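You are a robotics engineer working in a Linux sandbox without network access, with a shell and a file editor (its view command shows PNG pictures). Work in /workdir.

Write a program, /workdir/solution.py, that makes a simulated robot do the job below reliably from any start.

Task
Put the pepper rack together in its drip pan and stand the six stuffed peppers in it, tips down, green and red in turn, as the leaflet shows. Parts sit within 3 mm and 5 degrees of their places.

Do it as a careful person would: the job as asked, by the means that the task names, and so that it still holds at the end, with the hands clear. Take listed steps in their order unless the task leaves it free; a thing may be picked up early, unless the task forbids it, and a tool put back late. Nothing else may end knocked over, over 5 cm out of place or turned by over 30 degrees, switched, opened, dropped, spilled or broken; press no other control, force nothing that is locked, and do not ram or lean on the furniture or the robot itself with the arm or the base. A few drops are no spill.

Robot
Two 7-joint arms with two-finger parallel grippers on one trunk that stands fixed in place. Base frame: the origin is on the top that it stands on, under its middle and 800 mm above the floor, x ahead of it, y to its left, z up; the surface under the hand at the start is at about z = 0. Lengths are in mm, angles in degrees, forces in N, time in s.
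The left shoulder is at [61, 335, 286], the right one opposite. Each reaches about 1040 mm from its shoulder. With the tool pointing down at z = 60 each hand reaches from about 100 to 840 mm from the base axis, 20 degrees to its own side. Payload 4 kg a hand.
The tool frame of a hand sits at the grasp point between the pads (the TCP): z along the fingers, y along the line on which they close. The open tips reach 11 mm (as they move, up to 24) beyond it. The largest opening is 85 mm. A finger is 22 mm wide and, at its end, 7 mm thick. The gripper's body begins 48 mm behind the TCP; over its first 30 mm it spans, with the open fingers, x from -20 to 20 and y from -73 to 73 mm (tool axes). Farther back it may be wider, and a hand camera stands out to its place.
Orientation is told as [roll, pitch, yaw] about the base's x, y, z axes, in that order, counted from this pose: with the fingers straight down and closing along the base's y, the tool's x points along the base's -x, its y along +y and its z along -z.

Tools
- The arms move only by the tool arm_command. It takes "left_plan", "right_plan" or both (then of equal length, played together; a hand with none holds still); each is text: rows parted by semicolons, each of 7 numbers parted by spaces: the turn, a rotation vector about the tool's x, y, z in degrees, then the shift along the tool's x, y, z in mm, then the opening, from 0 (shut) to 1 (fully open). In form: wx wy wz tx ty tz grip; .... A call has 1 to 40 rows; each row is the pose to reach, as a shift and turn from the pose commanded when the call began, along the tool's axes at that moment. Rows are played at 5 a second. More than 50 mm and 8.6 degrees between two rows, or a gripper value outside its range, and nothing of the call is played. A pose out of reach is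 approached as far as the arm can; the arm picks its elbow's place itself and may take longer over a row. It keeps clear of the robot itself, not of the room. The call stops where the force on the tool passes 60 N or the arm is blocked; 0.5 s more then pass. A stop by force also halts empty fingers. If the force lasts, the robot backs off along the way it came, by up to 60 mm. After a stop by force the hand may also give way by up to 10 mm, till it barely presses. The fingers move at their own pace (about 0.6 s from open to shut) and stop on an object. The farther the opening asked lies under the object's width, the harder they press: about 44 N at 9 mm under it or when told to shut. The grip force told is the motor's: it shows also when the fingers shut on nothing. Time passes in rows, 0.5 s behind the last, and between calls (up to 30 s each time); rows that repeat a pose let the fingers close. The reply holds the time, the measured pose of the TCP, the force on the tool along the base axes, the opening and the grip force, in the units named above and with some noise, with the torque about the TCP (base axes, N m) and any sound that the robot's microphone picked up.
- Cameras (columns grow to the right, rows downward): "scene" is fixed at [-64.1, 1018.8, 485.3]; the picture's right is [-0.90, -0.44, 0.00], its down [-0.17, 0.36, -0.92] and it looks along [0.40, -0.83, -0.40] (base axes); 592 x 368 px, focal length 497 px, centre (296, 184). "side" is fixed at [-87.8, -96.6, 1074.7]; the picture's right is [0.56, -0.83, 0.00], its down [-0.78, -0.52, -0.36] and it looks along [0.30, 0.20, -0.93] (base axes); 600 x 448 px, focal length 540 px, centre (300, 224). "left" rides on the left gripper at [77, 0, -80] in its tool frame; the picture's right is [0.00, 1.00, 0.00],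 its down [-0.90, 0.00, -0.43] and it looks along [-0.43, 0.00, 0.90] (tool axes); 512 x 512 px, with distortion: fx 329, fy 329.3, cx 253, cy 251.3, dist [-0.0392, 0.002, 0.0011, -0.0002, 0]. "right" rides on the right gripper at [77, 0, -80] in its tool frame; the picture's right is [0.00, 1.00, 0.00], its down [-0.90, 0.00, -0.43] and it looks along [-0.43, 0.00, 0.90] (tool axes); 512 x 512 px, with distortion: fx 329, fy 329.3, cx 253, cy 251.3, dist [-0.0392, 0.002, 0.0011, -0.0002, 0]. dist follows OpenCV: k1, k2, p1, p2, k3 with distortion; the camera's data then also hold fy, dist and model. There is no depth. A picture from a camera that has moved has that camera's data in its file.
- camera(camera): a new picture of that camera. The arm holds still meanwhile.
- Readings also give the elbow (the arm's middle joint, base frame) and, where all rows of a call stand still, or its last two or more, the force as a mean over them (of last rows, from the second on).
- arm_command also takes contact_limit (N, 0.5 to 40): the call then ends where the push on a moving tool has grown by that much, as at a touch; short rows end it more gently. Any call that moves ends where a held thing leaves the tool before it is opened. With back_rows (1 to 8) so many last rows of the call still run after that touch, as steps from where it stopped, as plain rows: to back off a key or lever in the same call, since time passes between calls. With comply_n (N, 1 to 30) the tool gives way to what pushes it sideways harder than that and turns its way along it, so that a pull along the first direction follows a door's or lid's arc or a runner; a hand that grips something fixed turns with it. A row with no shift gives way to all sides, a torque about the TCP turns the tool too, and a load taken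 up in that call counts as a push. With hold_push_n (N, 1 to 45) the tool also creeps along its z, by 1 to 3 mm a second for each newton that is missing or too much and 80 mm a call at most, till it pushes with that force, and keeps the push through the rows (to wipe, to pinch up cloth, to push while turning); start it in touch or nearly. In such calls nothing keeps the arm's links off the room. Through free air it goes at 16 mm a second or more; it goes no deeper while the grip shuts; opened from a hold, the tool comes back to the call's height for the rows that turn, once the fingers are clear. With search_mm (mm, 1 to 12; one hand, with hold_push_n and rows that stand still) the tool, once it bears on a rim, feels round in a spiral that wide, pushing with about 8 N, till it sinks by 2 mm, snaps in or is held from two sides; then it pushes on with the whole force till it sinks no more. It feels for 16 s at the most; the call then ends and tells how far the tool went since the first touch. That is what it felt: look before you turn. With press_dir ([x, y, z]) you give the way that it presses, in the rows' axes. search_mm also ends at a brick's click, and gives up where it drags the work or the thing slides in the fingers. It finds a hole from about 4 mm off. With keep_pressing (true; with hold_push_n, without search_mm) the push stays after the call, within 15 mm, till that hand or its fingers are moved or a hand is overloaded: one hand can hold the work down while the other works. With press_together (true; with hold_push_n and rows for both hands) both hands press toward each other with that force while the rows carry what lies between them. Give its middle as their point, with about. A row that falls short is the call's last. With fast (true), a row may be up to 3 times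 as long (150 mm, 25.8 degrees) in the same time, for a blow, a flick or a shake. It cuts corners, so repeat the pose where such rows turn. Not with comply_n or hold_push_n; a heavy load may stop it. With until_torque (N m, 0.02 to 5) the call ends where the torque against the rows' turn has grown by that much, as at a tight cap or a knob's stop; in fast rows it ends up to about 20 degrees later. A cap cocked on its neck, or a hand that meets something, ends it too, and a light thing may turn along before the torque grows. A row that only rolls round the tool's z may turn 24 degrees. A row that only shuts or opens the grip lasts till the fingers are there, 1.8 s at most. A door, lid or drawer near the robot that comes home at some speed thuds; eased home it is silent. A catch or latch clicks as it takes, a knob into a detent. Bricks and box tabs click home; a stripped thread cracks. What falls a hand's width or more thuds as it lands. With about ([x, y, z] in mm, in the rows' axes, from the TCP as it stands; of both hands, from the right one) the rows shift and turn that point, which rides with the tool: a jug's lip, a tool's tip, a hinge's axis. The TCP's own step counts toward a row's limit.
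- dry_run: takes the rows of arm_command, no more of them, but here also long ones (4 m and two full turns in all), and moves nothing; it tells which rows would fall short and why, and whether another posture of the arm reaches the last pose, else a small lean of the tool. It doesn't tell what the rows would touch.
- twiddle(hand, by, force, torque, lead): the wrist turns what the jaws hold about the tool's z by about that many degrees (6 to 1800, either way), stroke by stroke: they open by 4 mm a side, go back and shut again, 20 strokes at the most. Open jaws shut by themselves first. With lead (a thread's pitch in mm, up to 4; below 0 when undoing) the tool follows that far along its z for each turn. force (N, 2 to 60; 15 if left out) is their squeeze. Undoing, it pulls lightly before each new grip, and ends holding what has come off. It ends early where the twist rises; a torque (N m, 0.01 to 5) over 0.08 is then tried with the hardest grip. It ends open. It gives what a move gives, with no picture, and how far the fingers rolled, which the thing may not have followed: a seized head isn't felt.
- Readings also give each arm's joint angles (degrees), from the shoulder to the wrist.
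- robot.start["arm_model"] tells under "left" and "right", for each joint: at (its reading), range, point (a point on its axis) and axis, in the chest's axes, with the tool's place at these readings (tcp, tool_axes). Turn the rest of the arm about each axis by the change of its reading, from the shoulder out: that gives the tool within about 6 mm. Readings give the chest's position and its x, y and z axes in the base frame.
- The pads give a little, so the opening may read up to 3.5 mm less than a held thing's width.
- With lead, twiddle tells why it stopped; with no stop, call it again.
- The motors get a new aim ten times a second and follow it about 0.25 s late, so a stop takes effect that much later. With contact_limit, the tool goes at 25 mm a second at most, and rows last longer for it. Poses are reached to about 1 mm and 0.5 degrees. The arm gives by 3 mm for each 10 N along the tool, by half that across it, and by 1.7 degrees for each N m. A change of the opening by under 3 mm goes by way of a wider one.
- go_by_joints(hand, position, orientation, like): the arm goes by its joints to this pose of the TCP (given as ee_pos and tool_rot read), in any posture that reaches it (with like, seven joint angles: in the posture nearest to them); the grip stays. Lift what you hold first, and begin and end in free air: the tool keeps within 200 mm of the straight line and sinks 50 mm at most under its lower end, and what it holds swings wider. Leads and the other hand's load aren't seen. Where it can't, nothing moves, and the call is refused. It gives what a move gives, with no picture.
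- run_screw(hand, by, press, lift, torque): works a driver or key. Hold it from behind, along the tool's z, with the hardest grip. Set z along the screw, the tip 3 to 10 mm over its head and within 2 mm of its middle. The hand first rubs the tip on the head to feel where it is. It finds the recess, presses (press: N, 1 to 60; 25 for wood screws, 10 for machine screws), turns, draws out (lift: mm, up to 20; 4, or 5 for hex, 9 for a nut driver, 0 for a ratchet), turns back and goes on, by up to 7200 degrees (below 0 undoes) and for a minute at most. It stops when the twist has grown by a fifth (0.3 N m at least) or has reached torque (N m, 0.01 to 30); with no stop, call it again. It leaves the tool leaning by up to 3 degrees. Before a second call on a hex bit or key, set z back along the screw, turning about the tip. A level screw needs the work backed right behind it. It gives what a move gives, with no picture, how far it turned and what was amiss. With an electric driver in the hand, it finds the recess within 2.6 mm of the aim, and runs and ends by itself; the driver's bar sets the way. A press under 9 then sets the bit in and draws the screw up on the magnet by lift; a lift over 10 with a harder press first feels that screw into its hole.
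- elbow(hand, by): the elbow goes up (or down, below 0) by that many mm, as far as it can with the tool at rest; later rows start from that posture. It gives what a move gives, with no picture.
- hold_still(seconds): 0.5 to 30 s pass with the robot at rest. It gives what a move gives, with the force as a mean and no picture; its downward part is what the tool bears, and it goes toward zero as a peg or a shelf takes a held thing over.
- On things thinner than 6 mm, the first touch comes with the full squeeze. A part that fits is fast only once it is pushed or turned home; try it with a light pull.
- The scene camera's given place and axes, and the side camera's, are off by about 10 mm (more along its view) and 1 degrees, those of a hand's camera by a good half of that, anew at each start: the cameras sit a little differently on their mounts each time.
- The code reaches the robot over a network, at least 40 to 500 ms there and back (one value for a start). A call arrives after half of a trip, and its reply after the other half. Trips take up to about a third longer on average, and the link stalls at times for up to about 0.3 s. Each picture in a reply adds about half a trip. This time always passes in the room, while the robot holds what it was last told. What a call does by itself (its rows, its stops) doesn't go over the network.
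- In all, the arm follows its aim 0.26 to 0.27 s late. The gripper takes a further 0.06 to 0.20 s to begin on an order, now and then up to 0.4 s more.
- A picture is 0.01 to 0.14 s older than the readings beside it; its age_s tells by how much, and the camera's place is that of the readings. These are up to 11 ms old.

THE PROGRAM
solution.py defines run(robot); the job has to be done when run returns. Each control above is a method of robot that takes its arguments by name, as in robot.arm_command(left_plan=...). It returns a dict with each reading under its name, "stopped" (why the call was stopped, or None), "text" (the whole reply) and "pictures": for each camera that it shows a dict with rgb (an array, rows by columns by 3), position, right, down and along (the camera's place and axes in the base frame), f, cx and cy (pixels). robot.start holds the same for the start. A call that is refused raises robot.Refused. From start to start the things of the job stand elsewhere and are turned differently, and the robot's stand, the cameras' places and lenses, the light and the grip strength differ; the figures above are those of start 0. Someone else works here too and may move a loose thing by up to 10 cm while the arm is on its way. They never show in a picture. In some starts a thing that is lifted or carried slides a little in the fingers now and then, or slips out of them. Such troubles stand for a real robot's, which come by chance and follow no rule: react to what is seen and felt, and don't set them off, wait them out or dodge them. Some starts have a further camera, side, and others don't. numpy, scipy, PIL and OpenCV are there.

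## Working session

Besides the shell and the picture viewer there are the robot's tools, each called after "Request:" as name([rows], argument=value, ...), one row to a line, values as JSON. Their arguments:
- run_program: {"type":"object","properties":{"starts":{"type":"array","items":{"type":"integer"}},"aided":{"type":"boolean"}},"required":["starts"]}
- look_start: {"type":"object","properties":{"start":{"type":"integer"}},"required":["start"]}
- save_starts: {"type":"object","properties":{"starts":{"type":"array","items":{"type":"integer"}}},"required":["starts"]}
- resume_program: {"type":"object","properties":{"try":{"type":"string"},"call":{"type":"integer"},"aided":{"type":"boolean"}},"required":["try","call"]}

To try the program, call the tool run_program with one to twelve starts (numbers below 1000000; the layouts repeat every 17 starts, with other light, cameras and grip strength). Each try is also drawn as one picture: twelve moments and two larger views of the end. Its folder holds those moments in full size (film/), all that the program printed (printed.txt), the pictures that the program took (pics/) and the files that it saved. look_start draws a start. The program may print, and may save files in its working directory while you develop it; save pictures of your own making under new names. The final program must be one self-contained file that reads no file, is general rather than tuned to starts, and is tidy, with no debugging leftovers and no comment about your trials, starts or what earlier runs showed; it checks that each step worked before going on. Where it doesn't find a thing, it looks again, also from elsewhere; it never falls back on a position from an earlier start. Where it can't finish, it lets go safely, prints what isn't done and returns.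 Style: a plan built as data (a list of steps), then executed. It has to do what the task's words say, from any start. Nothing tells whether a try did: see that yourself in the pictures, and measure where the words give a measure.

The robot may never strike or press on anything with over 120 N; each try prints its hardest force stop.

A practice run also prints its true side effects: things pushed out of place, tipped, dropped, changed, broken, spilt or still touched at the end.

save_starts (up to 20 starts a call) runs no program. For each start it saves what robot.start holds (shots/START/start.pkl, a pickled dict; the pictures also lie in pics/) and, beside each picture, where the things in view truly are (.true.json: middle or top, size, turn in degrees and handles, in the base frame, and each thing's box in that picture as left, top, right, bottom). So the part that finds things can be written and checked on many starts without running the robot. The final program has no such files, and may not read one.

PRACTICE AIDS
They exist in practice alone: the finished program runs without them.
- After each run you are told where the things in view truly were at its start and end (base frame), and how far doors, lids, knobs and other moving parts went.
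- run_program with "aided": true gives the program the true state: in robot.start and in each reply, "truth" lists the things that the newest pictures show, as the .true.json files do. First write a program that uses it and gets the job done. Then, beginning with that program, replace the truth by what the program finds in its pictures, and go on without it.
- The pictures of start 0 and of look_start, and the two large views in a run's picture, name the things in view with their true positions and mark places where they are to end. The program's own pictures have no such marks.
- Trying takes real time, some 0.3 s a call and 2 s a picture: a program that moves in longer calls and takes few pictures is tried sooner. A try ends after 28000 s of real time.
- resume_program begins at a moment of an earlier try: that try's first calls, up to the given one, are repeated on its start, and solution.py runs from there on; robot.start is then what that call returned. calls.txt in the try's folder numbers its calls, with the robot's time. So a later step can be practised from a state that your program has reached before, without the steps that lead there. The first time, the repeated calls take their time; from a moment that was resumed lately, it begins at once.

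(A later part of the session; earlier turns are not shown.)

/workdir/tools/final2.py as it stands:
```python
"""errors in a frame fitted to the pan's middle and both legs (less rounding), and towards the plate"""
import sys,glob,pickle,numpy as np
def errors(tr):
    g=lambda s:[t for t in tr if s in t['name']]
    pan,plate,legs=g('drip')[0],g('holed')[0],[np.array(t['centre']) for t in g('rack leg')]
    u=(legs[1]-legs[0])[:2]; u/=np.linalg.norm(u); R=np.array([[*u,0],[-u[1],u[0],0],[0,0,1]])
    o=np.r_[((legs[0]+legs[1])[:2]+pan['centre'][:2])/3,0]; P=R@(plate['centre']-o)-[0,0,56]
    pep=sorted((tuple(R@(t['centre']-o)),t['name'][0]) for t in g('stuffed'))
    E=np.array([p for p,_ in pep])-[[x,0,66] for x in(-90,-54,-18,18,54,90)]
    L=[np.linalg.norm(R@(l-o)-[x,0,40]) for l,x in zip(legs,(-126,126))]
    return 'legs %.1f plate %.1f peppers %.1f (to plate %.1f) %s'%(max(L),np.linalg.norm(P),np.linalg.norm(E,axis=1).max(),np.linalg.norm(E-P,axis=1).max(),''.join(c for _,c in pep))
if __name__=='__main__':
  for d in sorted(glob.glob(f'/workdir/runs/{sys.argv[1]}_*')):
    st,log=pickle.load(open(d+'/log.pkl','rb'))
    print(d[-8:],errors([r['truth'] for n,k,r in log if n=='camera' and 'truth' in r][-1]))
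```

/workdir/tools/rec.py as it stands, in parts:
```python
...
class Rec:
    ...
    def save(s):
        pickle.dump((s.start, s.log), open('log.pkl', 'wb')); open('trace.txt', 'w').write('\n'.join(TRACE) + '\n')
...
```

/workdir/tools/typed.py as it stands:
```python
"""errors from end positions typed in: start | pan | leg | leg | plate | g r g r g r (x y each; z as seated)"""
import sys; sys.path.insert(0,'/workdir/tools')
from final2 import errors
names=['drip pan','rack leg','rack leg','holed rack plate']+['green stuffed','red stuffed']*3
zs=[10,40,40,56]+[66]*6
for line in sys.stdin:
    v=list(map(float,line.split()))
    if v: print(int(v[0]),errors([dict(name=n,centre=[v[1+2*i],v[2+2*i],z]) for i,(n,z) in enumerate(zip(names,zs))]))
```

View /workdir/runs/034_start10012/film.png

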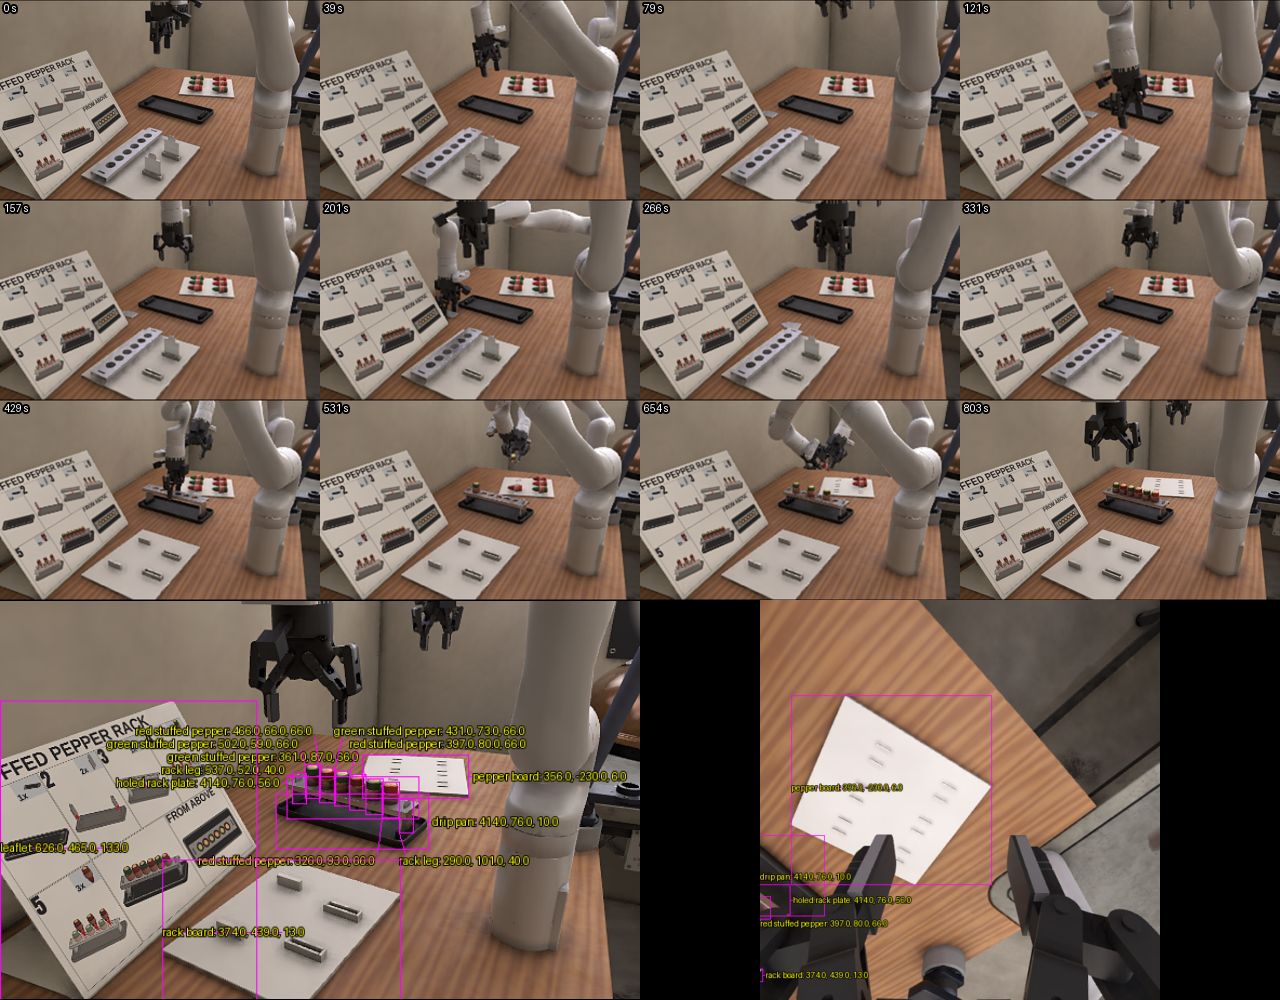

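Request:
run_program(starts=[10023,10024,10025,10027,10028,10060,10034,10037,10040,10042,10044,10046])

```text
start 10023: the program ran to its end; ended at 542 s after 247 calls; force stops 0; side effects: none; picture: runs/035_start10023/film.png
truly, at the start (base frame, mm): drip pan middle [483.0, -93.0, 10.0], turned 59.0 degrees; rack leg middle [340.0, 295.0, 44.0], turned -90.0 degrees; rack leg middle [340.0, 195.0, 44.0], turned -90.0 degrees; holed rack plate middle [306.0, 56.0, 6.0], turned -7.0 degrees; green stuffed pepper middle [399.0, -329.0, 24.0], turned -88.0 degrees; red stuffed pepper middle [402.0, -404.0, 24.0], turned -88.0 degrees; green stuffed pepper middle [517.0, -399.0, 24.0], turned -88.0 degrees; red stuffed pepper middle [406.0, -479.0, 24.0], turned -88.0 degrees; green stuffed pepper middle [521.0, -474.0, 24.0], turned -88.0 degrees; red stuffed pepper middle [514.0, -324.0, 24.0], turned -88.0 degrees; pepper board middle [464.0, -404.0, 6.0], turned -88.0 degrees; leaflet middle [642.0, 290.0, 133.0], turned -90.0 degrees
truly, at the end (base frame, mm): drip pan middle [483.0, -93.0, 10.0], turned 59.0 degrees; rack leg middle [547.0, 15.0, 40.0], turned -121.0 degrees; rack leg middle [418.0, -201.0, 40.0], turned -121.0 degrees; holed rack plate middle [482.0, -93.0, 56.0], turned 59.0 degrees; green stuffed pepper middle [510.0, -46.0, 66.0], turned -86.0 degrees; red stuffed pepper middle [491.0, -77.0, 66.0], turned -88.0 degrees; green stuffed pepper middle [435.0, -171.0, 66.0], turned 54.0 degrees; red stuffed pepper middle [528.0, -16.0, 66.0], turned -107.0 degrees; green stuffed pepper middle [473.0, -108.0, 66.0], turned -128.0 degrees; red stuffed pepper middle [454.0, -140.0, 66.0], turned -127.0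 degrees; pepper board middle [464.0, -404.0, 6.0], turned -88.0 degrees; rack board middle [400.0, 244.0, 13.0], turned -90.0 degrees; leaflet middle [642.0, 290.0, 133.0], turned -90.0 degrees

start 10024: the program ran to its end; ended at 560 s after 255 calls; force stops 0; side effects: none; picture: runs/035_start10024/film.png
truly, at the start (base frame, mm): drip pan middle [385.0, 100.0, 10.0], turned -29.0 degrees; rack leg middle [354.0, 503.0, 44.0], turned -89.0 degrees; rack leg middle [356.0, 403.0, 44.0], turned -89.0 degrees; holed rack plate middle [465.0, 455.0, 22.0], turned -89.0 degrees; green stuffed pepper middle [312.0, -154.0, 24.0], turned -80.0 degrees; red stuffed pepper middle [325.0, -228.0, 24.0], turned -80.0 degrees; green stuffed pepper middle [438.0, -208.0, 24.0], turned -80.0 degrees; red stuffed pepper middle [338.0, -301.0, 24.0], turned -80.0 degrees; green stuffed pepper middle [451.0, -281.0, 24.0], turned -80.0 degrees; red stuffed pepper middle [425.0, -134.0, 24.0], turned -80.0 degrees; pepper board middle [386.0, -220.0, 6.0], turned -80.0 degrees; rack board middle [415.0, 454.0, 13.0], turned -89.0 degrees; leaflet middle [642.0, 490.0, 133.0], turned -90.0 degrees
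truly, at the end (base frame, mm): drip pan middle [385.0, 100.0, 10.0], turned -29.0 degrees; rack leg middle [495.0, 39.0, 40.0], turned 151.0 degrees; rack leg middle [275.0, 160.0, 40.0], turned 151.0 degrees; holed rack plate middle [386.0, 100.0, 56.0], turned 151.0 degrees; green stuffed pepper middle [338.0, 125.0, 66.0], turned 144.0 degrees; red stuffed pepper middle [370.0, 109.0, 66.0], turned 2.0 degrees; green stuffed pepper middle [465.0, 57.0, 66.0], turned 144.0 degrees; red stuffed pepper middle [306.0, 143.0, 66.0], turned 3.0 degrees; green stuffed pepper middle [402.0, 90.0, 66.0], turned 143.0 degrees; red stuffed pepper middle [433.0, 74.0, 66.0], turned 142.0 degrees; rack board middle [415.0, 454.0, 13.0], turned -89.0 degrees; pepper board middle [386.0, -219.0, 6.0], turned -80.0 degrees; leaflet middle [642.0, 490.0, 133.0], turned -90.0 degrees

start 10025: the program ran to its end; ended at 539 s after 253 calls; force stops 0; side effects: none; picture: runs/035_start10025/film.png
truly, at the start (base frame, mm): drip pan middle [450.0, 101.0, 10.0], turned 11.0 degrees; rack leg middle [303.0, 519.0, 44.0], turned -102.0 degrees; rack leg middle [282.0, 421.0, 44.0], turned -102.0 degrees; holed rack plate middle [368.0, 229.0, 6.0], turned -6.0 degrees; green stuffed pepper middle [292.0, -155.0, 24.0], turned -92.0 degrees; red stuffed pepper middle [289.0, -230.0, 24.0], turned -92.0 degrees; green stuffed pepper middle [404.0, -234.0, 24.0], turned -92.0 degrees; red stuffed pepper middle [287.0, -305.0, 24.0], turned -92.0 degrees; green stuffed pepper middle [401.0, -309.0, 24.0], turned -92.0 degrees; red stuffed pepper middle [407.0, -159.0, 24.0], turned -92.0 degrees; pepper board middle [351.0, -235.0, 6.0], turned -92.0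 degrees; leaflet middle [628.0, 463.0, 133.0], turned -90.0 degrees; rack board middle [351.0, 457.0, 13.0], turned -102.0 degrees
truly, at the end (base frame, mm): drip pan middle [450.0, 101.0, 10.0], turned 11.0 degrees; rack leg middle [326.0, 76.0, 40.0], turned -169.0 degrees; rack leg middle [573.0, 126.0, 40.0], turned -169.0 degrees; holed rack plate middle [450.0, 101.0, 56.0], turned 11.0 degrees; green stuffed pepper middle [503.0, 111.0, 66.0], turned 42.0 degrees; red stuffed pepper middle [467.0, 103.0, 66.0], turned -157.0 degrees; green stuffed pepper middle [361.0, 83.0, 66.0], turned 43.0 degrees; red stuffed pepper middle [538.0, 118.0, 66.0], turned -155.0 degrees; green stuffed pepper middle [432.0, 97.0, 66.0], turned 43.0 degrees; red stuffed pepper middle [397.0, 90.0, 66.0], turned 25.0 degrees; rack board middle [351.0, 457.0, 13.0], turned -102.0 degrees; pepper board middle [351.0, -235.0, 6.0], turned -92.0 degrees; leaflet middle [628.0, 463.0, 133.0], turned -90.0 degrees

start 10027: the program ran to its end; ended at 486 s after 244 calls; force stops 0; side effects: none; picture: runs/035_start10027/film.png
truly, at the start (base frame, mm): drip pan middle [233.0, 29.0, 10.0], turned -90.0 degrees; rack leg middle [227.0, 402.0, 44.0], turned -85.0 degrees; rack leg middle [236.0, 302.0, 44.0], turned -85.0 degrees; holed rack plate middle [366.0, 180.0, 15.0], turned 98.0 degrees; green stuffed pepper middle [217.0, -257.0, 24.0], turned -87.0 degrees; red stuffed pepper middle [221.0, -332.0, 24.0], turned -87.0 degrees; green stuffed pepper middle [336.0, -326.0, 24.0], turned -87.0 degrees; red stuffed pepper middle [225.0, -407.0, 24.0], turned -87.0 degrees; green stuffed pepper middle [339.0, -401.0, 24.0], turned -87.0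 degrees; red stuffed pepper middle [332.0, -251.0, 24.0], turned -87.0 degrees; pepper board middle [283.0, -332.0, 6.0], turned -87.0 degrees; leaflet middle [534.0, 388.0, 133.0], turned -88.0 degrees
truly, at the end (base frame, mm): drip pan middle [233.0, 29.0, 10.0], turned -90.0 degrees; rack leg middle [234.0, 155.0, 40.0], turned -90.0 degrees; rack leg middle [233.0, -97.0, 40.0], turned -90.0 degrees; holed rack plate middle [234.0, 28.0, 56.0], turned 90.0 degrees; green stuffed pepper middle [234.0, 83.0, 66.0], turned 122.0 degrees; red stuffed pepper middle [234.0, 119.0, 66.0], turned 102.0 degrees; green stuffed pepper middle [233.0, 11.0, 66.0], turned 122.0 degrees; red stuffed pepper middle [233.0, 46.0, 66.0], turned 122.0 degrees; green stuffed pepper middle [234.0, -61.0, 66.0], turned 121.0 degrees; red stuffed pepper middle [234.0, -26.0, 66.0], turned 102.0 degrees; leaflet middle [534.0, 388.0, 133.0], turned -88.0 degrees; rack board middle [291.0, 357.0, 13.0], turned -85.0 degrees; pepper board middle [282.0, -331.0, 6.0], turned -87.0 degrees

start 10028: the program ran to its end; ended at 560 s after 248 calls; force stops 0; side effects: none; picture: runs/035_start10028/film.png
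truly, at the start (base frame, mm): drip pan middle [328.0, -40.0, 10.0], turned 94.0 degrees; rack leg middle [290.0, 347.0, 44.0], turned -90.0 degrees; rack leg middle [291.0, 247.0, 44.0], turned -90.0 degrees; holed rack plate middle [400.0, 298.0, 22.0], turned -90.0 degrees; green stuffed pepper middle [237.0, -299.0, 24.0], turned -89.0 degrees; red stuffed pepper middle [238.0, -374.0, 24.0], turned -89.0 degrees; green stuffed pepper middle [353.0, -372.0, 24.0], turned -89.0 degrees; red stuffed pepper middle [239.0, -449.0, 24.0], turned -89.0 degrees; green stuffed pepper middle [354.0, -447.0, 24.0], turned -89.0 degrees; red stuffed pepper middle [352.0, -297.0, 24.0], turned -89.0 degrees; pepper board middle [300.0, -376.0, 6.0], turned -89.0 degrees; rack board middle [350.0, 298.0, 13.0], turned -90.0 degrees; leaflet middle [590.0, 298.0, 133.0], turned -93.0 degrees
truly, at the end (base frame, mm): drip pan middle [328.0, -40.0, 10.0], turned 94.0 degrees; rack leg middle [319.0, 86.0, 40.0], turned -86.0 degrees; rack leg middle [338.0, -165.0, 40.0], turned -86.0 degrees; holed rack plate middle [328.0, -40.0, 56.0], turned -85.0 degrees; green stuffed pepper middle [324.0, 15.0, 66.0], turned 130.0 degrees; red stuffed pepper middle [327.0, -21.0, 66.0], turned 109.0 degrees; green stuffed pepper middle [329.0, -57.0, 66.0], turned 127.0 degrees; red stuffed pepper middle [321.0, 51.0, 66.0], turned 108.0 degrees; green stuffed pepper middle [335.0, -129.0, 66.0], turned 130.0 degrees; red stuffed pepper middle [333.0, -93.0, 66.0], turned 127.0 degrees; pepper board middle [300.0, -375.0, 6.0], turned -89.0 degrees; rack board middle [350.0, 298.0, 13.0], turned -90.0 degrees; leaflet middle [590.0, 298.0, 133.0], turned -93.0 degrees

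start 10060: the program ran to its end; ended at 560 s after 252 calls; force stops 0; side effects: none; picture: runs/035_start10060/film.png
truly, at the start (base frame, mm): drip pan middle [502.0, 106.0, 10.0], turned 41.0 degrees; rack leg middle [341.0, 514.0, 44.0], turned -98.0 degrees; rack leg middle [328.0, 415.0, 44.0], turned -98.0 degrees; holed rack plate middle [309.0, 470.0, 14.0], turned 171.0 degrees; green stuffed pepper middle [369.0, -150.0, 24.0], turned -99.0 degrees; red stuffed pepper middle [356.0, -224.0, 24.0], turned -99.0 degrees; green stuffed pepper middle [470.0, -243.0, 24.0], turned -99.0 degrees; red stuffed pepper middle [344.0, -298.0, 24.0], turned -99.0 degrees; green stuffed pepper middle [458.0, -317.0, 24.0], turned -99.0 degrees; red stuffed pepper middle [482.0, -169.0, 24.0], turned -99.0 degrees; pepper board middle [417.0, -237.0, 6.0], turned -99.0 degrees; leaflet middle [642.0, 490.0, 133.0], turned -90.0 degrees; rack board middle [394.0, 456.0, 13.0], turned -98.0 degrees
truly, at the end (base frame, mm): drip pan middle [502.0, 106.0, 10.0], turned 41.0 degrees; rack leg middle [408.0, 22.0, 40.0], turned -139.0 degrees; rack leg middle [597.0, 189.0, 40.0], turned -139.0 degrees; holed rack plate middle [502.0, 105.0, 56.0], turned 41.0 degrees; green stuffed pepper middle [542.0, 141.0, 66.0], turned -147.0 degrees; red stuffed pepper middle [515.0, 116.0, 66.0], turned -126.0 degrees; green stuffed pepper middle [488.0, 93.0, 66.0], turned -144.0 degrees; red stuffed pepper middle [570.0, 164.0, 66.0], turned -144.0 degrees; green stuffed pepper middle [434.0, 46.0, 66.0], turned -147.0 degrees; red stuffed pepper middle [462.0, 70.0, 66.0], turned -148.0 degrees; rack board middle [394.0, 456.0, 13.0], turned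 -98.0 degrees; pepper board middle [417.0, -237.0, 6.0], turned -99.0 degrees; leaflet middle [642.0, 490.0, 133.0], turned -90.0 degrees

start 10034: the program ran to its end; ended at 900 s after 381 calls; force stops 0; side effects: none; picture: runs/035_start10034/film.png
truly, at the start (base frame, mm): drip pan middle [431.0, 6.0, 10.0], turned 131.0 degrees; rack leg middle [293.0, 406.0, 44.0], turned -95.0 degrees; rack leg middle [284.0, 306.0, 44.0], turned -95.0 degrees; holed rack plate middle [320.0, 485.0, 10.0], turned 176.0 degrees; green stuffed pepper middle [334.0, -248.0, 24.0], turned -84.0 degrees; red stuffed pepper middle [341.0, -323.0, 24.0], turned -84.0 degrees; green stuffed pepper middle [456.0, -311.0, 24.0], turned -84.0 degrees; red stuffed pepper middle [349.0, -397.0, 24.0], turned -84.0 degrees; green stuffed pepper middle [463.0, -386.0, 24.0], turned -84.0 degrees; red stuffed pepper middle [448.0, -237.0, 24.0], turned -84.0 degrees; pepper board middle [403.0, -320.0, 6.0], turned -84.0 degrees; rack board middle [348.0, 350.0, 13.0], turned -95.0 degrees
truly, at the end (base frame, mm): drip pan middle [431.0, 6.0, 10.0], turned 131.0 degrees; rack leg middle [348.0, 101.0, 40.0], turned 131.0 degrees; rack leg middle [514.0, -89.0, 40.0], turned 131.0 degrees; holed rack plate middle [432.0, 6.0, 56.0], turned 131.0 degrees; green stuffed pepper middle [396.0, 46.0, 66.0], turned 163.0 degrees; red stuffed pepper middle [420.0, 18.0, 66.0], turned 163.0 degrees; green stuffed pepper middle [444.0, -8.0, 66.0], turned 162.0 degrees; red stuffed pepper middle [373.0, 73.0, 66.0], turned 164.0 degrees; green stuffed pepper middle [491.0, -62.0, 66.0], turned 125.0 degrees; red stuffed pepper middle [466.0, -34.0, 66.0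], turned 144.0 degrees; rack board middle [348.0, 349.0, 13.0], turned -95.0 degrees; pepper board middle [403.0, -319.0, 6.0], turned -84.0 degrees; leaflet middle [592.0, 390.0, 133.0], turned -90.0 degrees
stand leg 2 in its socket: the leg slipped out of the left hand
stand leg 2 in its socket: the leg slipped out of the left hand
lay the plate over the tabs: the fingers did not get hold of the plate
lay the plate over the tabs: the plate slipped out of the left hand

start 10037: the program ran to its end; ended at 598 s after 273 calls; force stops 0; side effects: none; picture: runs/035_start10037/film.png
truly, at the start (base frame, mm): drip pan middle [371.0, 71.0, 10.0], turned -5.0 degrees; rack leg middle [233.0, 453.0, 44.0], turned -85.0 degrees; rack leg middle [242.0, 354.0, 44.0], turned -85.0 degrees; holed rack plate middle [214.0, 202.0, 6.0], turned 175.0 degrees; green stuffed pepper middle [230.0, -208.0, 24.0], turned -73.0 degrees; red stuffed pepper middle [251.0, -280.0, 24.0], turned -73.0 degrees; green stuffed pepper middle [361.0, -247.0, 24.0], turned -73.0 degrees; red stuffed pepper middle [273.0, -352.0, 24.0], turned -73.0 degrees; green stuffed pepper middle [383.0, -319.0, 24.0], turned -73.0 degrees; red stuffed pepper middle [340.0, -175.0, 24.0], turned -73.0 degrees; pepper board middle [311.0, -265.0, 6.0], turned -73.0 degrees; leaflet middle [553.0, 436.0, 133.0], turned -90.0 degrees; rack board middle [298.0, 409.0, 13.0], turned -85.0 degrees
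truly, at the end (base frame, mm): drip pan middle [371.0, 71.0, 10.0], turned -5.0 degrees; rack leg middle [245.0, 81.0, 40.0], turned 175.0 degrees; rack leg middle [496.0, 61.0, 40.0], turned -5.0 degrees; holed rack plate middle [371.0, 71.0, 56.0], turned 175.0 degrees; green stuffed pepper middle [316.0, 75.0, 66.0], turned -174.0 degrees; red stuffed pepper middle [352.0, 72.0, 66.0], turned -172.0 degrees; green stuffed pepper middle [388.0, 70.0, 66.0], turned 168.0 degrees; red stuffed pepper middle [280.0, 78.0, 66.0], turned -172.0 degrees; green stuffed pepper middle [460.0, 65.0, 66.0], turned 167.0 degrees; red stuffed pepper middle [424.0, 67.0, 66.0], turned -172.0 degrees; leaflet middle [553.0, 436.0, 133.0], turned -90.0 degrees; rack board middle [298.0, 409.0, 13.0], turned -85.0 degrees; pepper board middle [311.0, -265.0, 6.0], turned -73.0 degrees
stand leg 2 in its socket: the leg slipped out of the left hand

start 10040: the program ran to its end; ended at 561 s after 253 calls; force stops 0; side effects: none; picture: runs/035_start10040/film.png
truly, at the start (base frame, mm): drip pan middle [483.0, -93.0, 10.0], turned 59.0 degrees; rack leg middle [340.0, 295.0, 44.0], turned -90.0 degrees; rack leg middle [340.0, 195.0, 44.0], turned -90.0 degrees; holed rack plate middle [306.0, 56.0, 6.0], turned -7.0 degrees; green stuffed pepper middle [399.0, -329.0, 24.0], turned -88.0 degrees; red stuffed pepper middle [403.0, -404.0, 24.0], turned -87.0 degrees; green stuffed pepper middle [517.0, -399.0, 24.0], turned -87.0 degrees; red stuffed pepper middle [406.0, -479.0, 24.0], turned -87.0 degrees; green stuffed pepper middle [521.0, -474.0, 24.0], turned -87.0 degrees; red stuffed pepper middle [514.0, -324.0, 24.0], turned -88.0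 degrees; pepper board middle [465.0, -404.0, 6.0], turned -87.0 degrees; leaflet middle [642.0, 290.0, 133.0], turned -90.0 degrees; rack board middle [400.0, 245.0, 13.0], turned -90.0 degrees
truly, at the end (base frame, mm): drip pan middle [483.0, -93.0, 10.0], turned 59.0 degrees; rack leg middle [548.0, 16.0, 40.0], turned -121.0 degrees; rack leg middle [419.0, -201.0, 40.0], turned -121.0 degrees; holed rack plate middle [483.0, -92.0, 56.0], turned 59.0 degrees; green stuffed pepper middle [511.0, -45.0, 66.0], turned -87.0 degrees; red stuffed pepper middle [492.0, -76.0, 66.0], turned -89.0 degrees; green stuffed pepper middle [436.0, -170.0, 66.0], turned 51.0 degrees; red stuffed pepper middle [529.0, -16.0, 66.0], turned 72.0 degrees; green stuffed pepper middle [474.0, -109.0, 66.0], turned 72.0 degrees; red stuffed pepper middle [455.0, -139.0, 66.0], turned -129.0 degrees; pepper board middle [464.0, -404.0, 6.0], turned -88.0 degrees; rack board middle [400.0, 245.0, 13.0], turned -90.0 degrees; leaflet middle [642.0, 290.0, 133.0], turned -90.0 degrees

start 10042: the program ran to its end; ended at 544 s after 253 calls; force stops 0; side effects: none; picture: runs/035_start10042/film.png
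truly, at the start (base frame, mm): drip pan middle [450.0, 100.0, 10.0], turned 11.0 degrees; rack leg middle [303.0, 519.0, 44.0], turned -102.0 degrees; rack leg middle [282.0, 421.0, 44.0], turned -102.0 degrees; holed rack plate middle [368.0, 229.0, 6.0], turned -6.0 degrees; green stuffed pepper middle [292.0, -155.0, 24.0], turned -92.0 degrees; red stuffed pepper middle [289.0, -230.0, 24.0], turned -92.0 degrees; green stuffed pepper middle [404.0, -234.0, 24.0], turned -92.0 degrees; red stuffed pepper middle [286.0, -305.0, 24.0], turned -92.0 degrees; green stuffed pepper middle [401.0, -309.0, 24.0], turned -92.0 degrees; red stuffed pepper middle [407.0, -159.0, 24.0], turned -92.0 degrees; pepper board middle [351.0, -235.0, 6.0], turned -92.0 degrees; leaflet middle [628.0, 463.0, 133.0], turned -90.0 degrees; rack board middle [351.0, 457.0, 13.0], turned -102.0 degrees
truly, at the end (base frame, mm): drip pan middle [450.0, 100.0, 10.0], turned 11.0 degrees; rack leg middle [326.0, 75.0, 40.0], turned -169.0 degrees; rack leg middle [573.0, 125.0, 40.0], turned -169.0 degrees; holed rack plate middle [450.0, 101.0, 56.0], turned 11.0 degrees; green stuffed pepper middle [502.0, 112.0, 66.0], turned 43.0 degrees; red stuffed pepper middle [467.0, 105.0, 66.0], turned 45.0 degrees; green stuffed pepper middle [361.0, 83.0, 66.0], turned 44.0 degrees; red stuffed pepper middle [537.0, 119.0, 66.0], turned 44.0 degrees; green stuffed pepper middle [432.0, 96.0, 66.0], turned 44.0 degrees; red stuffed pepper middle [396.0, 91.0, 66.0], turned 24.0 degrees; rack board middle [351.0, 457.0, 13.0], turned -102.0 degrees; pepper board middle [351.0, -235.0, 6.0], turned -92.0 degrees; leaflet middle [628.0, 463.0, 133.0], turned -90.0 degrees

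start 10044: the program ran to its end; ended at 502 s after 243 calls; force stops 0; side effects: none; picture: runs/035_start10044/film.png
truly, at the start (base frame, mm): drip pan middle [233.0, 29.0, 10.0], turned -90.0 degrees; rack leg middle [227.0, 402.0, 44.0], turned -85.0 degrees; rack leg middle [236.0, 302.0, 44.0], turned -85.0 degrees; holed rack plate middle [366.0, 180.0, 15.0], turned 98.0 degrees; green stuffed pepper middle [217.0, -257.0, 24.0], turned -87.0 degrees; red stuffed pepper middle [221.0, -332.0, 24.0], turned -87.0 degrees; green stuffed pepper middle [336.0, -326.0, 24.0], turned -87.0 degrees; red stuffed pepper middle [225.0, -407.0, 24.0], turned -87.0 degrees; green stuffed pepper middle [339.0, -401.0, 24.0], turned -87.0 degrees; red stuffed pepper middle [332.0, -251.0, 24.0], turned -87.0 degrees; pepper board middle [283.0, -332.0, 6.0], turned -87.0 degrees; leaflet middle [534.0, 388.0, 133.0], turned -88.0 degrees; rack board middle [291.0, 357.0, 13.0], turned -85.0 degrees
truly, at the end (base frame, mm): drip pan middle [233.0, 29.0, 10.0], turned -90.0 degrees; rack leg middle [234.0, 155.0, 40.0], turned -90.0 degrees; rack leg middle [234.0, -97.0, 40.0], turned -90.0 degrees; holed rack plate middle [234.0, 28.0, 56.0], turned 90.0 degrees; green stuffed pepper middle [233.0, 83.0, 66.0], turned 122.0 degrees; red stuffed pepper middle [234.0, 118.0, 66.0], turned 125.0 degrees; green stuffed pepper middle [233.0, 11.0, 66.0], turned 125.0 degrees; red stuffed pepper middle [234.0, 45.0, 66.0], turned 104.0 degrees; green stuffed pepper middle [233.0, -62.0, 66.0], turned 125.0 degrees; red stuffed pepper middle [233.0, -25.0, 66.0], turned 102.0 degrees; leaflet middle [534.0, 388.0, 133.0], turned -88.0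 degrees; rack board middle [291.0, 357.0, 13.0], turned -85.0 degrees; pepper board middle [283.0, -331.0, 6.0], turned -87.0 degrees

start 10046: the program ran to its end; ended at 550 s after 255 calls; force stops 0; side effects: none; picture: runs/035_start10046/film.png
truly, at the start (base frame, mm): drip pan middle [414.0, 76.0, 10.0], turned 169.0 degrees; rack leg middle [322.0, 498.0, 44.0], turned -99.0 degrees; rack leg middle [307.0, 399.0, 44.0], turned -99.0 degrees; holed rack plate middle [423.0, 431.0, 22.0], turned -99.0 degrees; green stuffed pepper middle [279.0, -167.0, 24.0], turned -78.0 degrees; red stuffed pepper middle [294.0, -240.0, 24.0], turned -78.0 degrees; green stuffed pepper middle [407.0, -217.0, 24.0], turned -78.0 degrees; red stuffed pepper middle [310.0, -314.0, 24.0], turned -78.0 degrees; green stuffed pepper middle [422.0, -290.0, 24.0], turned -78.0 degrees; red stuffed pepper middle [391.0, -143.0, 24.0], turned -78.0 degrees; pepper board middle [356.0, -231.0, 6.0], turned -78.0 degrees; rack board middle [374.0, 439.0, 13.0], turned -99.0 degrees; leaflet middle [626.0, 465.0, 133.0], turned -90.0 degrees
truly, at the end (base frame, mm): drip pan middle [414.0, 76.0, 10.0], turned 169.0 degrees; rack leg middle [538.0, 51.0, 40.0], turned 169.0 degrees; rack leg middle [290.0, 101.0, 40.0], turned 168.0 degrees; holed rack plate middle [414.0, 75.0, 56.0], turned 169.0 degrees; green stuffed pepper middle [360.0, 86.0, 66.0], turned 22.0 degrees; red stuffed pepper middle [396.0, 80.0, 66.0], turned -17.0 degrees; green stuffed pepper middle [502.0, 58.0, 66.0], turned 21.0 degrees; red stuffed pepper middle [326.0, 93.0, 66.0], turned -180.0 degrees; green stuffed pepper middle [431.0, 71.0, 66.0], turned -157.0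 degrees; red stuffed pepper middle [466.0, 64.0, 66.0], turned 1.0 degrees; rack board middle [374.0, 439.0, 13.0], turned -99.0 degrees; pepper board middle [356.0, -231.0, 6.0], turned -78.0 degrees; leaflet middle [626.0, 465.0, 133.0], turned -90.0 degrees
```

```bash
cd /workdir && python3 tools/typed.py <<'E'
10023 483 -93 547 15 418 -201 482 -93 510 -46 491 -77 435 -171 528 -16 473 -108 454 -140
10024 385 100 495 39 275 160 386 100 338 125 370 109 465 57 306 143 402 90 433 74
10025 450 101 326 76 573 126 450 101 503 111 467 103 361 83 538 118 432 97 397 90
10027 233 29 234 155 233 -97 234 28 234 83 234 119 233 11 233 46 234 -61 234 -26
10028 328 -40 319 86 338 -165 328 -40 324 15 327 -21 329 -57 321 51 335 -129 333 -93
10060 502 106 408 22 597 189 502 105 542 141 515 116 488 93 570 164 434 46 462 70
10034 431 6 348 101 514 -89 432 6 396 46 420 18 444 -8 373 73 491 -62 466 -34
10037 371 71 245 81 496 61 371 71 316 75 352 72 388 70 280 78 460 65 424 67
10040 483 -93 548 16 419 -201 483 -92 511 -45 492 -76 436 -170 529 -16 474 -109 455 -139
10042 450 100 326 75 573 125 450 101 502 112 467 105 361 83 537 119 432 96 396 91
10044 233 29 234 155 234 -97 234 28 233 83 234 118 233 11 234 45 233 -62 233 -25
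10046 414 76 538 51 290 101 414 75 360 86 396 80 502 58 326 93 431 71 466 64
E
cmp solution.py runs/035_start10046/solution.py && cmp solution.py runs/034_start10009/solution.py && echo same file
grep -nE "open\(|truth|pickle|note\(|import " solution.py; python3 -c "print(sorted({s%17 for s in [10009,*range(10012,10026),10027,10028,10060,10034,10037,10040,10042,10044,10046]}))"; head -24 solution.py
cat > /tmp/m.py <<'E'
import glob, numpy as np
from PIL import Image
ims=[]
for d in sorted(glob.glob('/workdir/runs/035_*')):
    im=Image.open(sorted(glob.glob(d+'/film/*.png'))[-1]).convert('RGB'); w,h=im.size
    ims.append(np.array(im.crop((int(w*.3),0,int(w*.95),int(h*.72))).resize((385,265))))
Image.fromarray(np.vstack([np.hstack(ims[i:i+4]) for i in (0,4,8)])).save('/workdir/view/ends.png')
E
python3 /tmp/m.py
```

```text
10023 legs 0.3 plate 0.7 peppers 1.7 (to plate 1.1) rgrgrg
10024 legs 0.6 plate 1.1 peppers 1.6 (to plate 1.3) grgrgr
10025 legs 0.2 plate 0.3 peppers 1.6 (to plate 1.7) grgrgr
10027 legs 0.2 plate 1.2 peppers 1.3 (to plate 1.4) rgrgrg
10028 legs 0.3 plate 0.5 peppers 1.1 (to plate 1.3) rgrgrg
10060 legs 0.3 plate 0.7 peppers 1.8 (to plate 1.0) grgrgr
10034 legs 0.2 plate 1.0 peppers 1.8 (to plate 1.7) rgrgrg
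10037 legs 0.3 plate 0.3 peppers 1.2 (to plate 1.4) rgrgrg
10040 legs 0.5 plate 0.7 peppers 1.3 (to plate 1.5) rgrgrg
10042 legs 0.2 plate 1.1 peppers 1.9 (to plate 1.5) grgrgr
10044 legs 0.3 plate 1.1 peppers 2.0 (to plate 1.4) rgrgrg
10046 legs 0.5 plate 1.0 peppers 1.6 (to plate 1.5) grgrgr
same file
9:from contextlib import suppress
10:from dataclasses import dataclass, field, replace
11:from itertools import product
13:import cv2
14:import numpy as np
15:from scipy.ndimage import gaussian_filter1d
16:from scipy.optimize import linprog
17:from scipy.spatial.transform import Rotation
[0, 1, 2, 3, 4, 5, 6, 7, 8, 9, 10, 11, 12, 13, 14, 15, 16]
"""Put the pepper rack together in its drip pan and stand six stuffed peppers in it.

The steps are listed in PLAN, at the end. Things are found by fitting their outlines to pictures
from the hand cameras. One hand lifts what lies flat and passes it over upright; the other seats
it, and then the rack is inspected. After any trouble the table is looked over afresh.

Poses are 4 x 4 matrices in the base frame; lengths are in mm, angles in degrees and forces in N.
"""
from contextlib import suppress
from dataclasses import dataclass, field, replace
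from itertools import product

import cv2
import numpy as np
from scipy.ndimage import gaussian_filter1d
from scipy.optimize import linprog
from scipy.spatial.transform import Rotation


class Trouble(Exception):
    """A step did not work out. It may be tried again after a fresh look."""


class NoWay(Trouble):
```

View /workdir/view/ends.png

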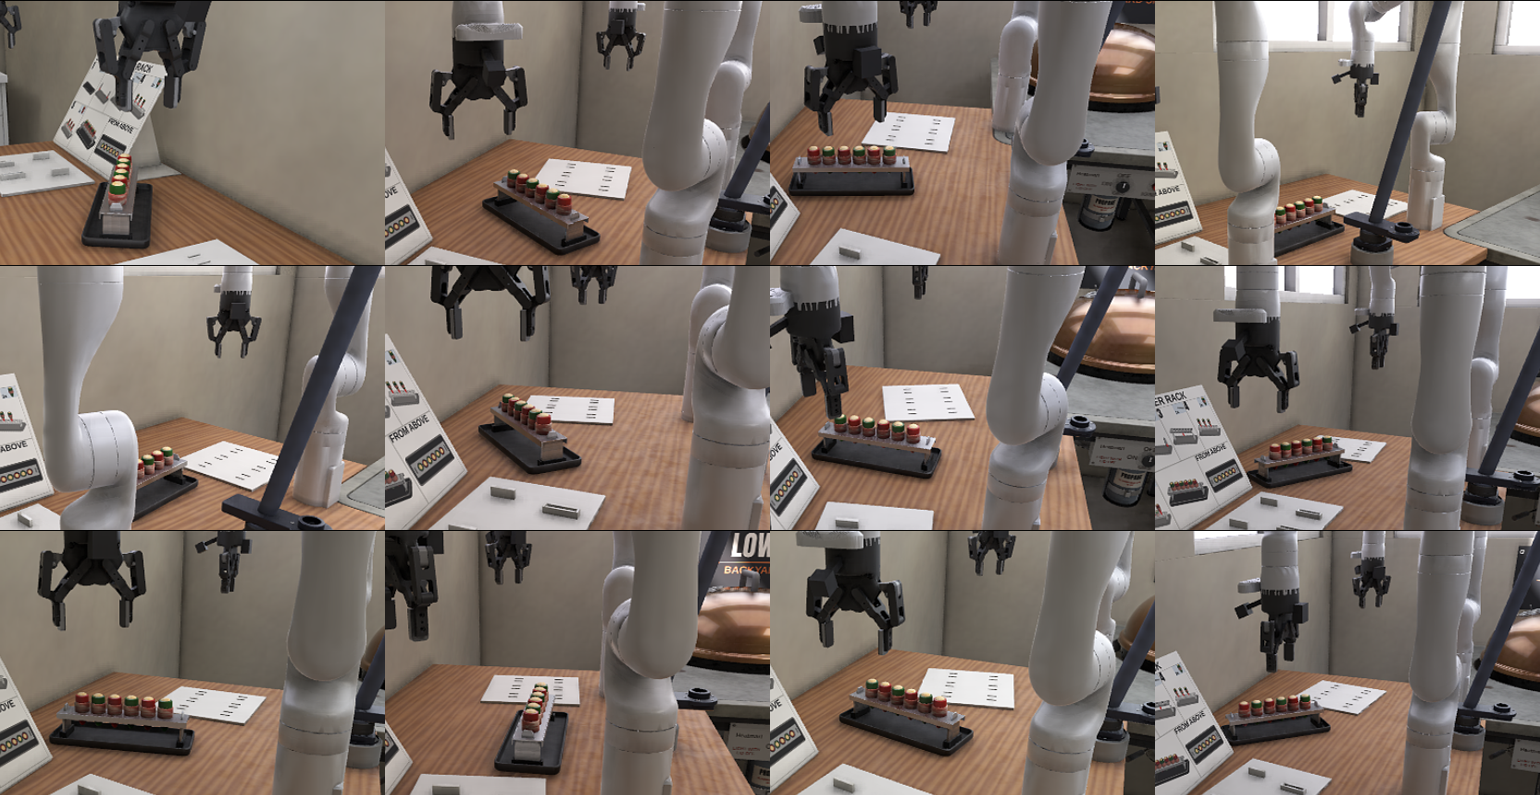

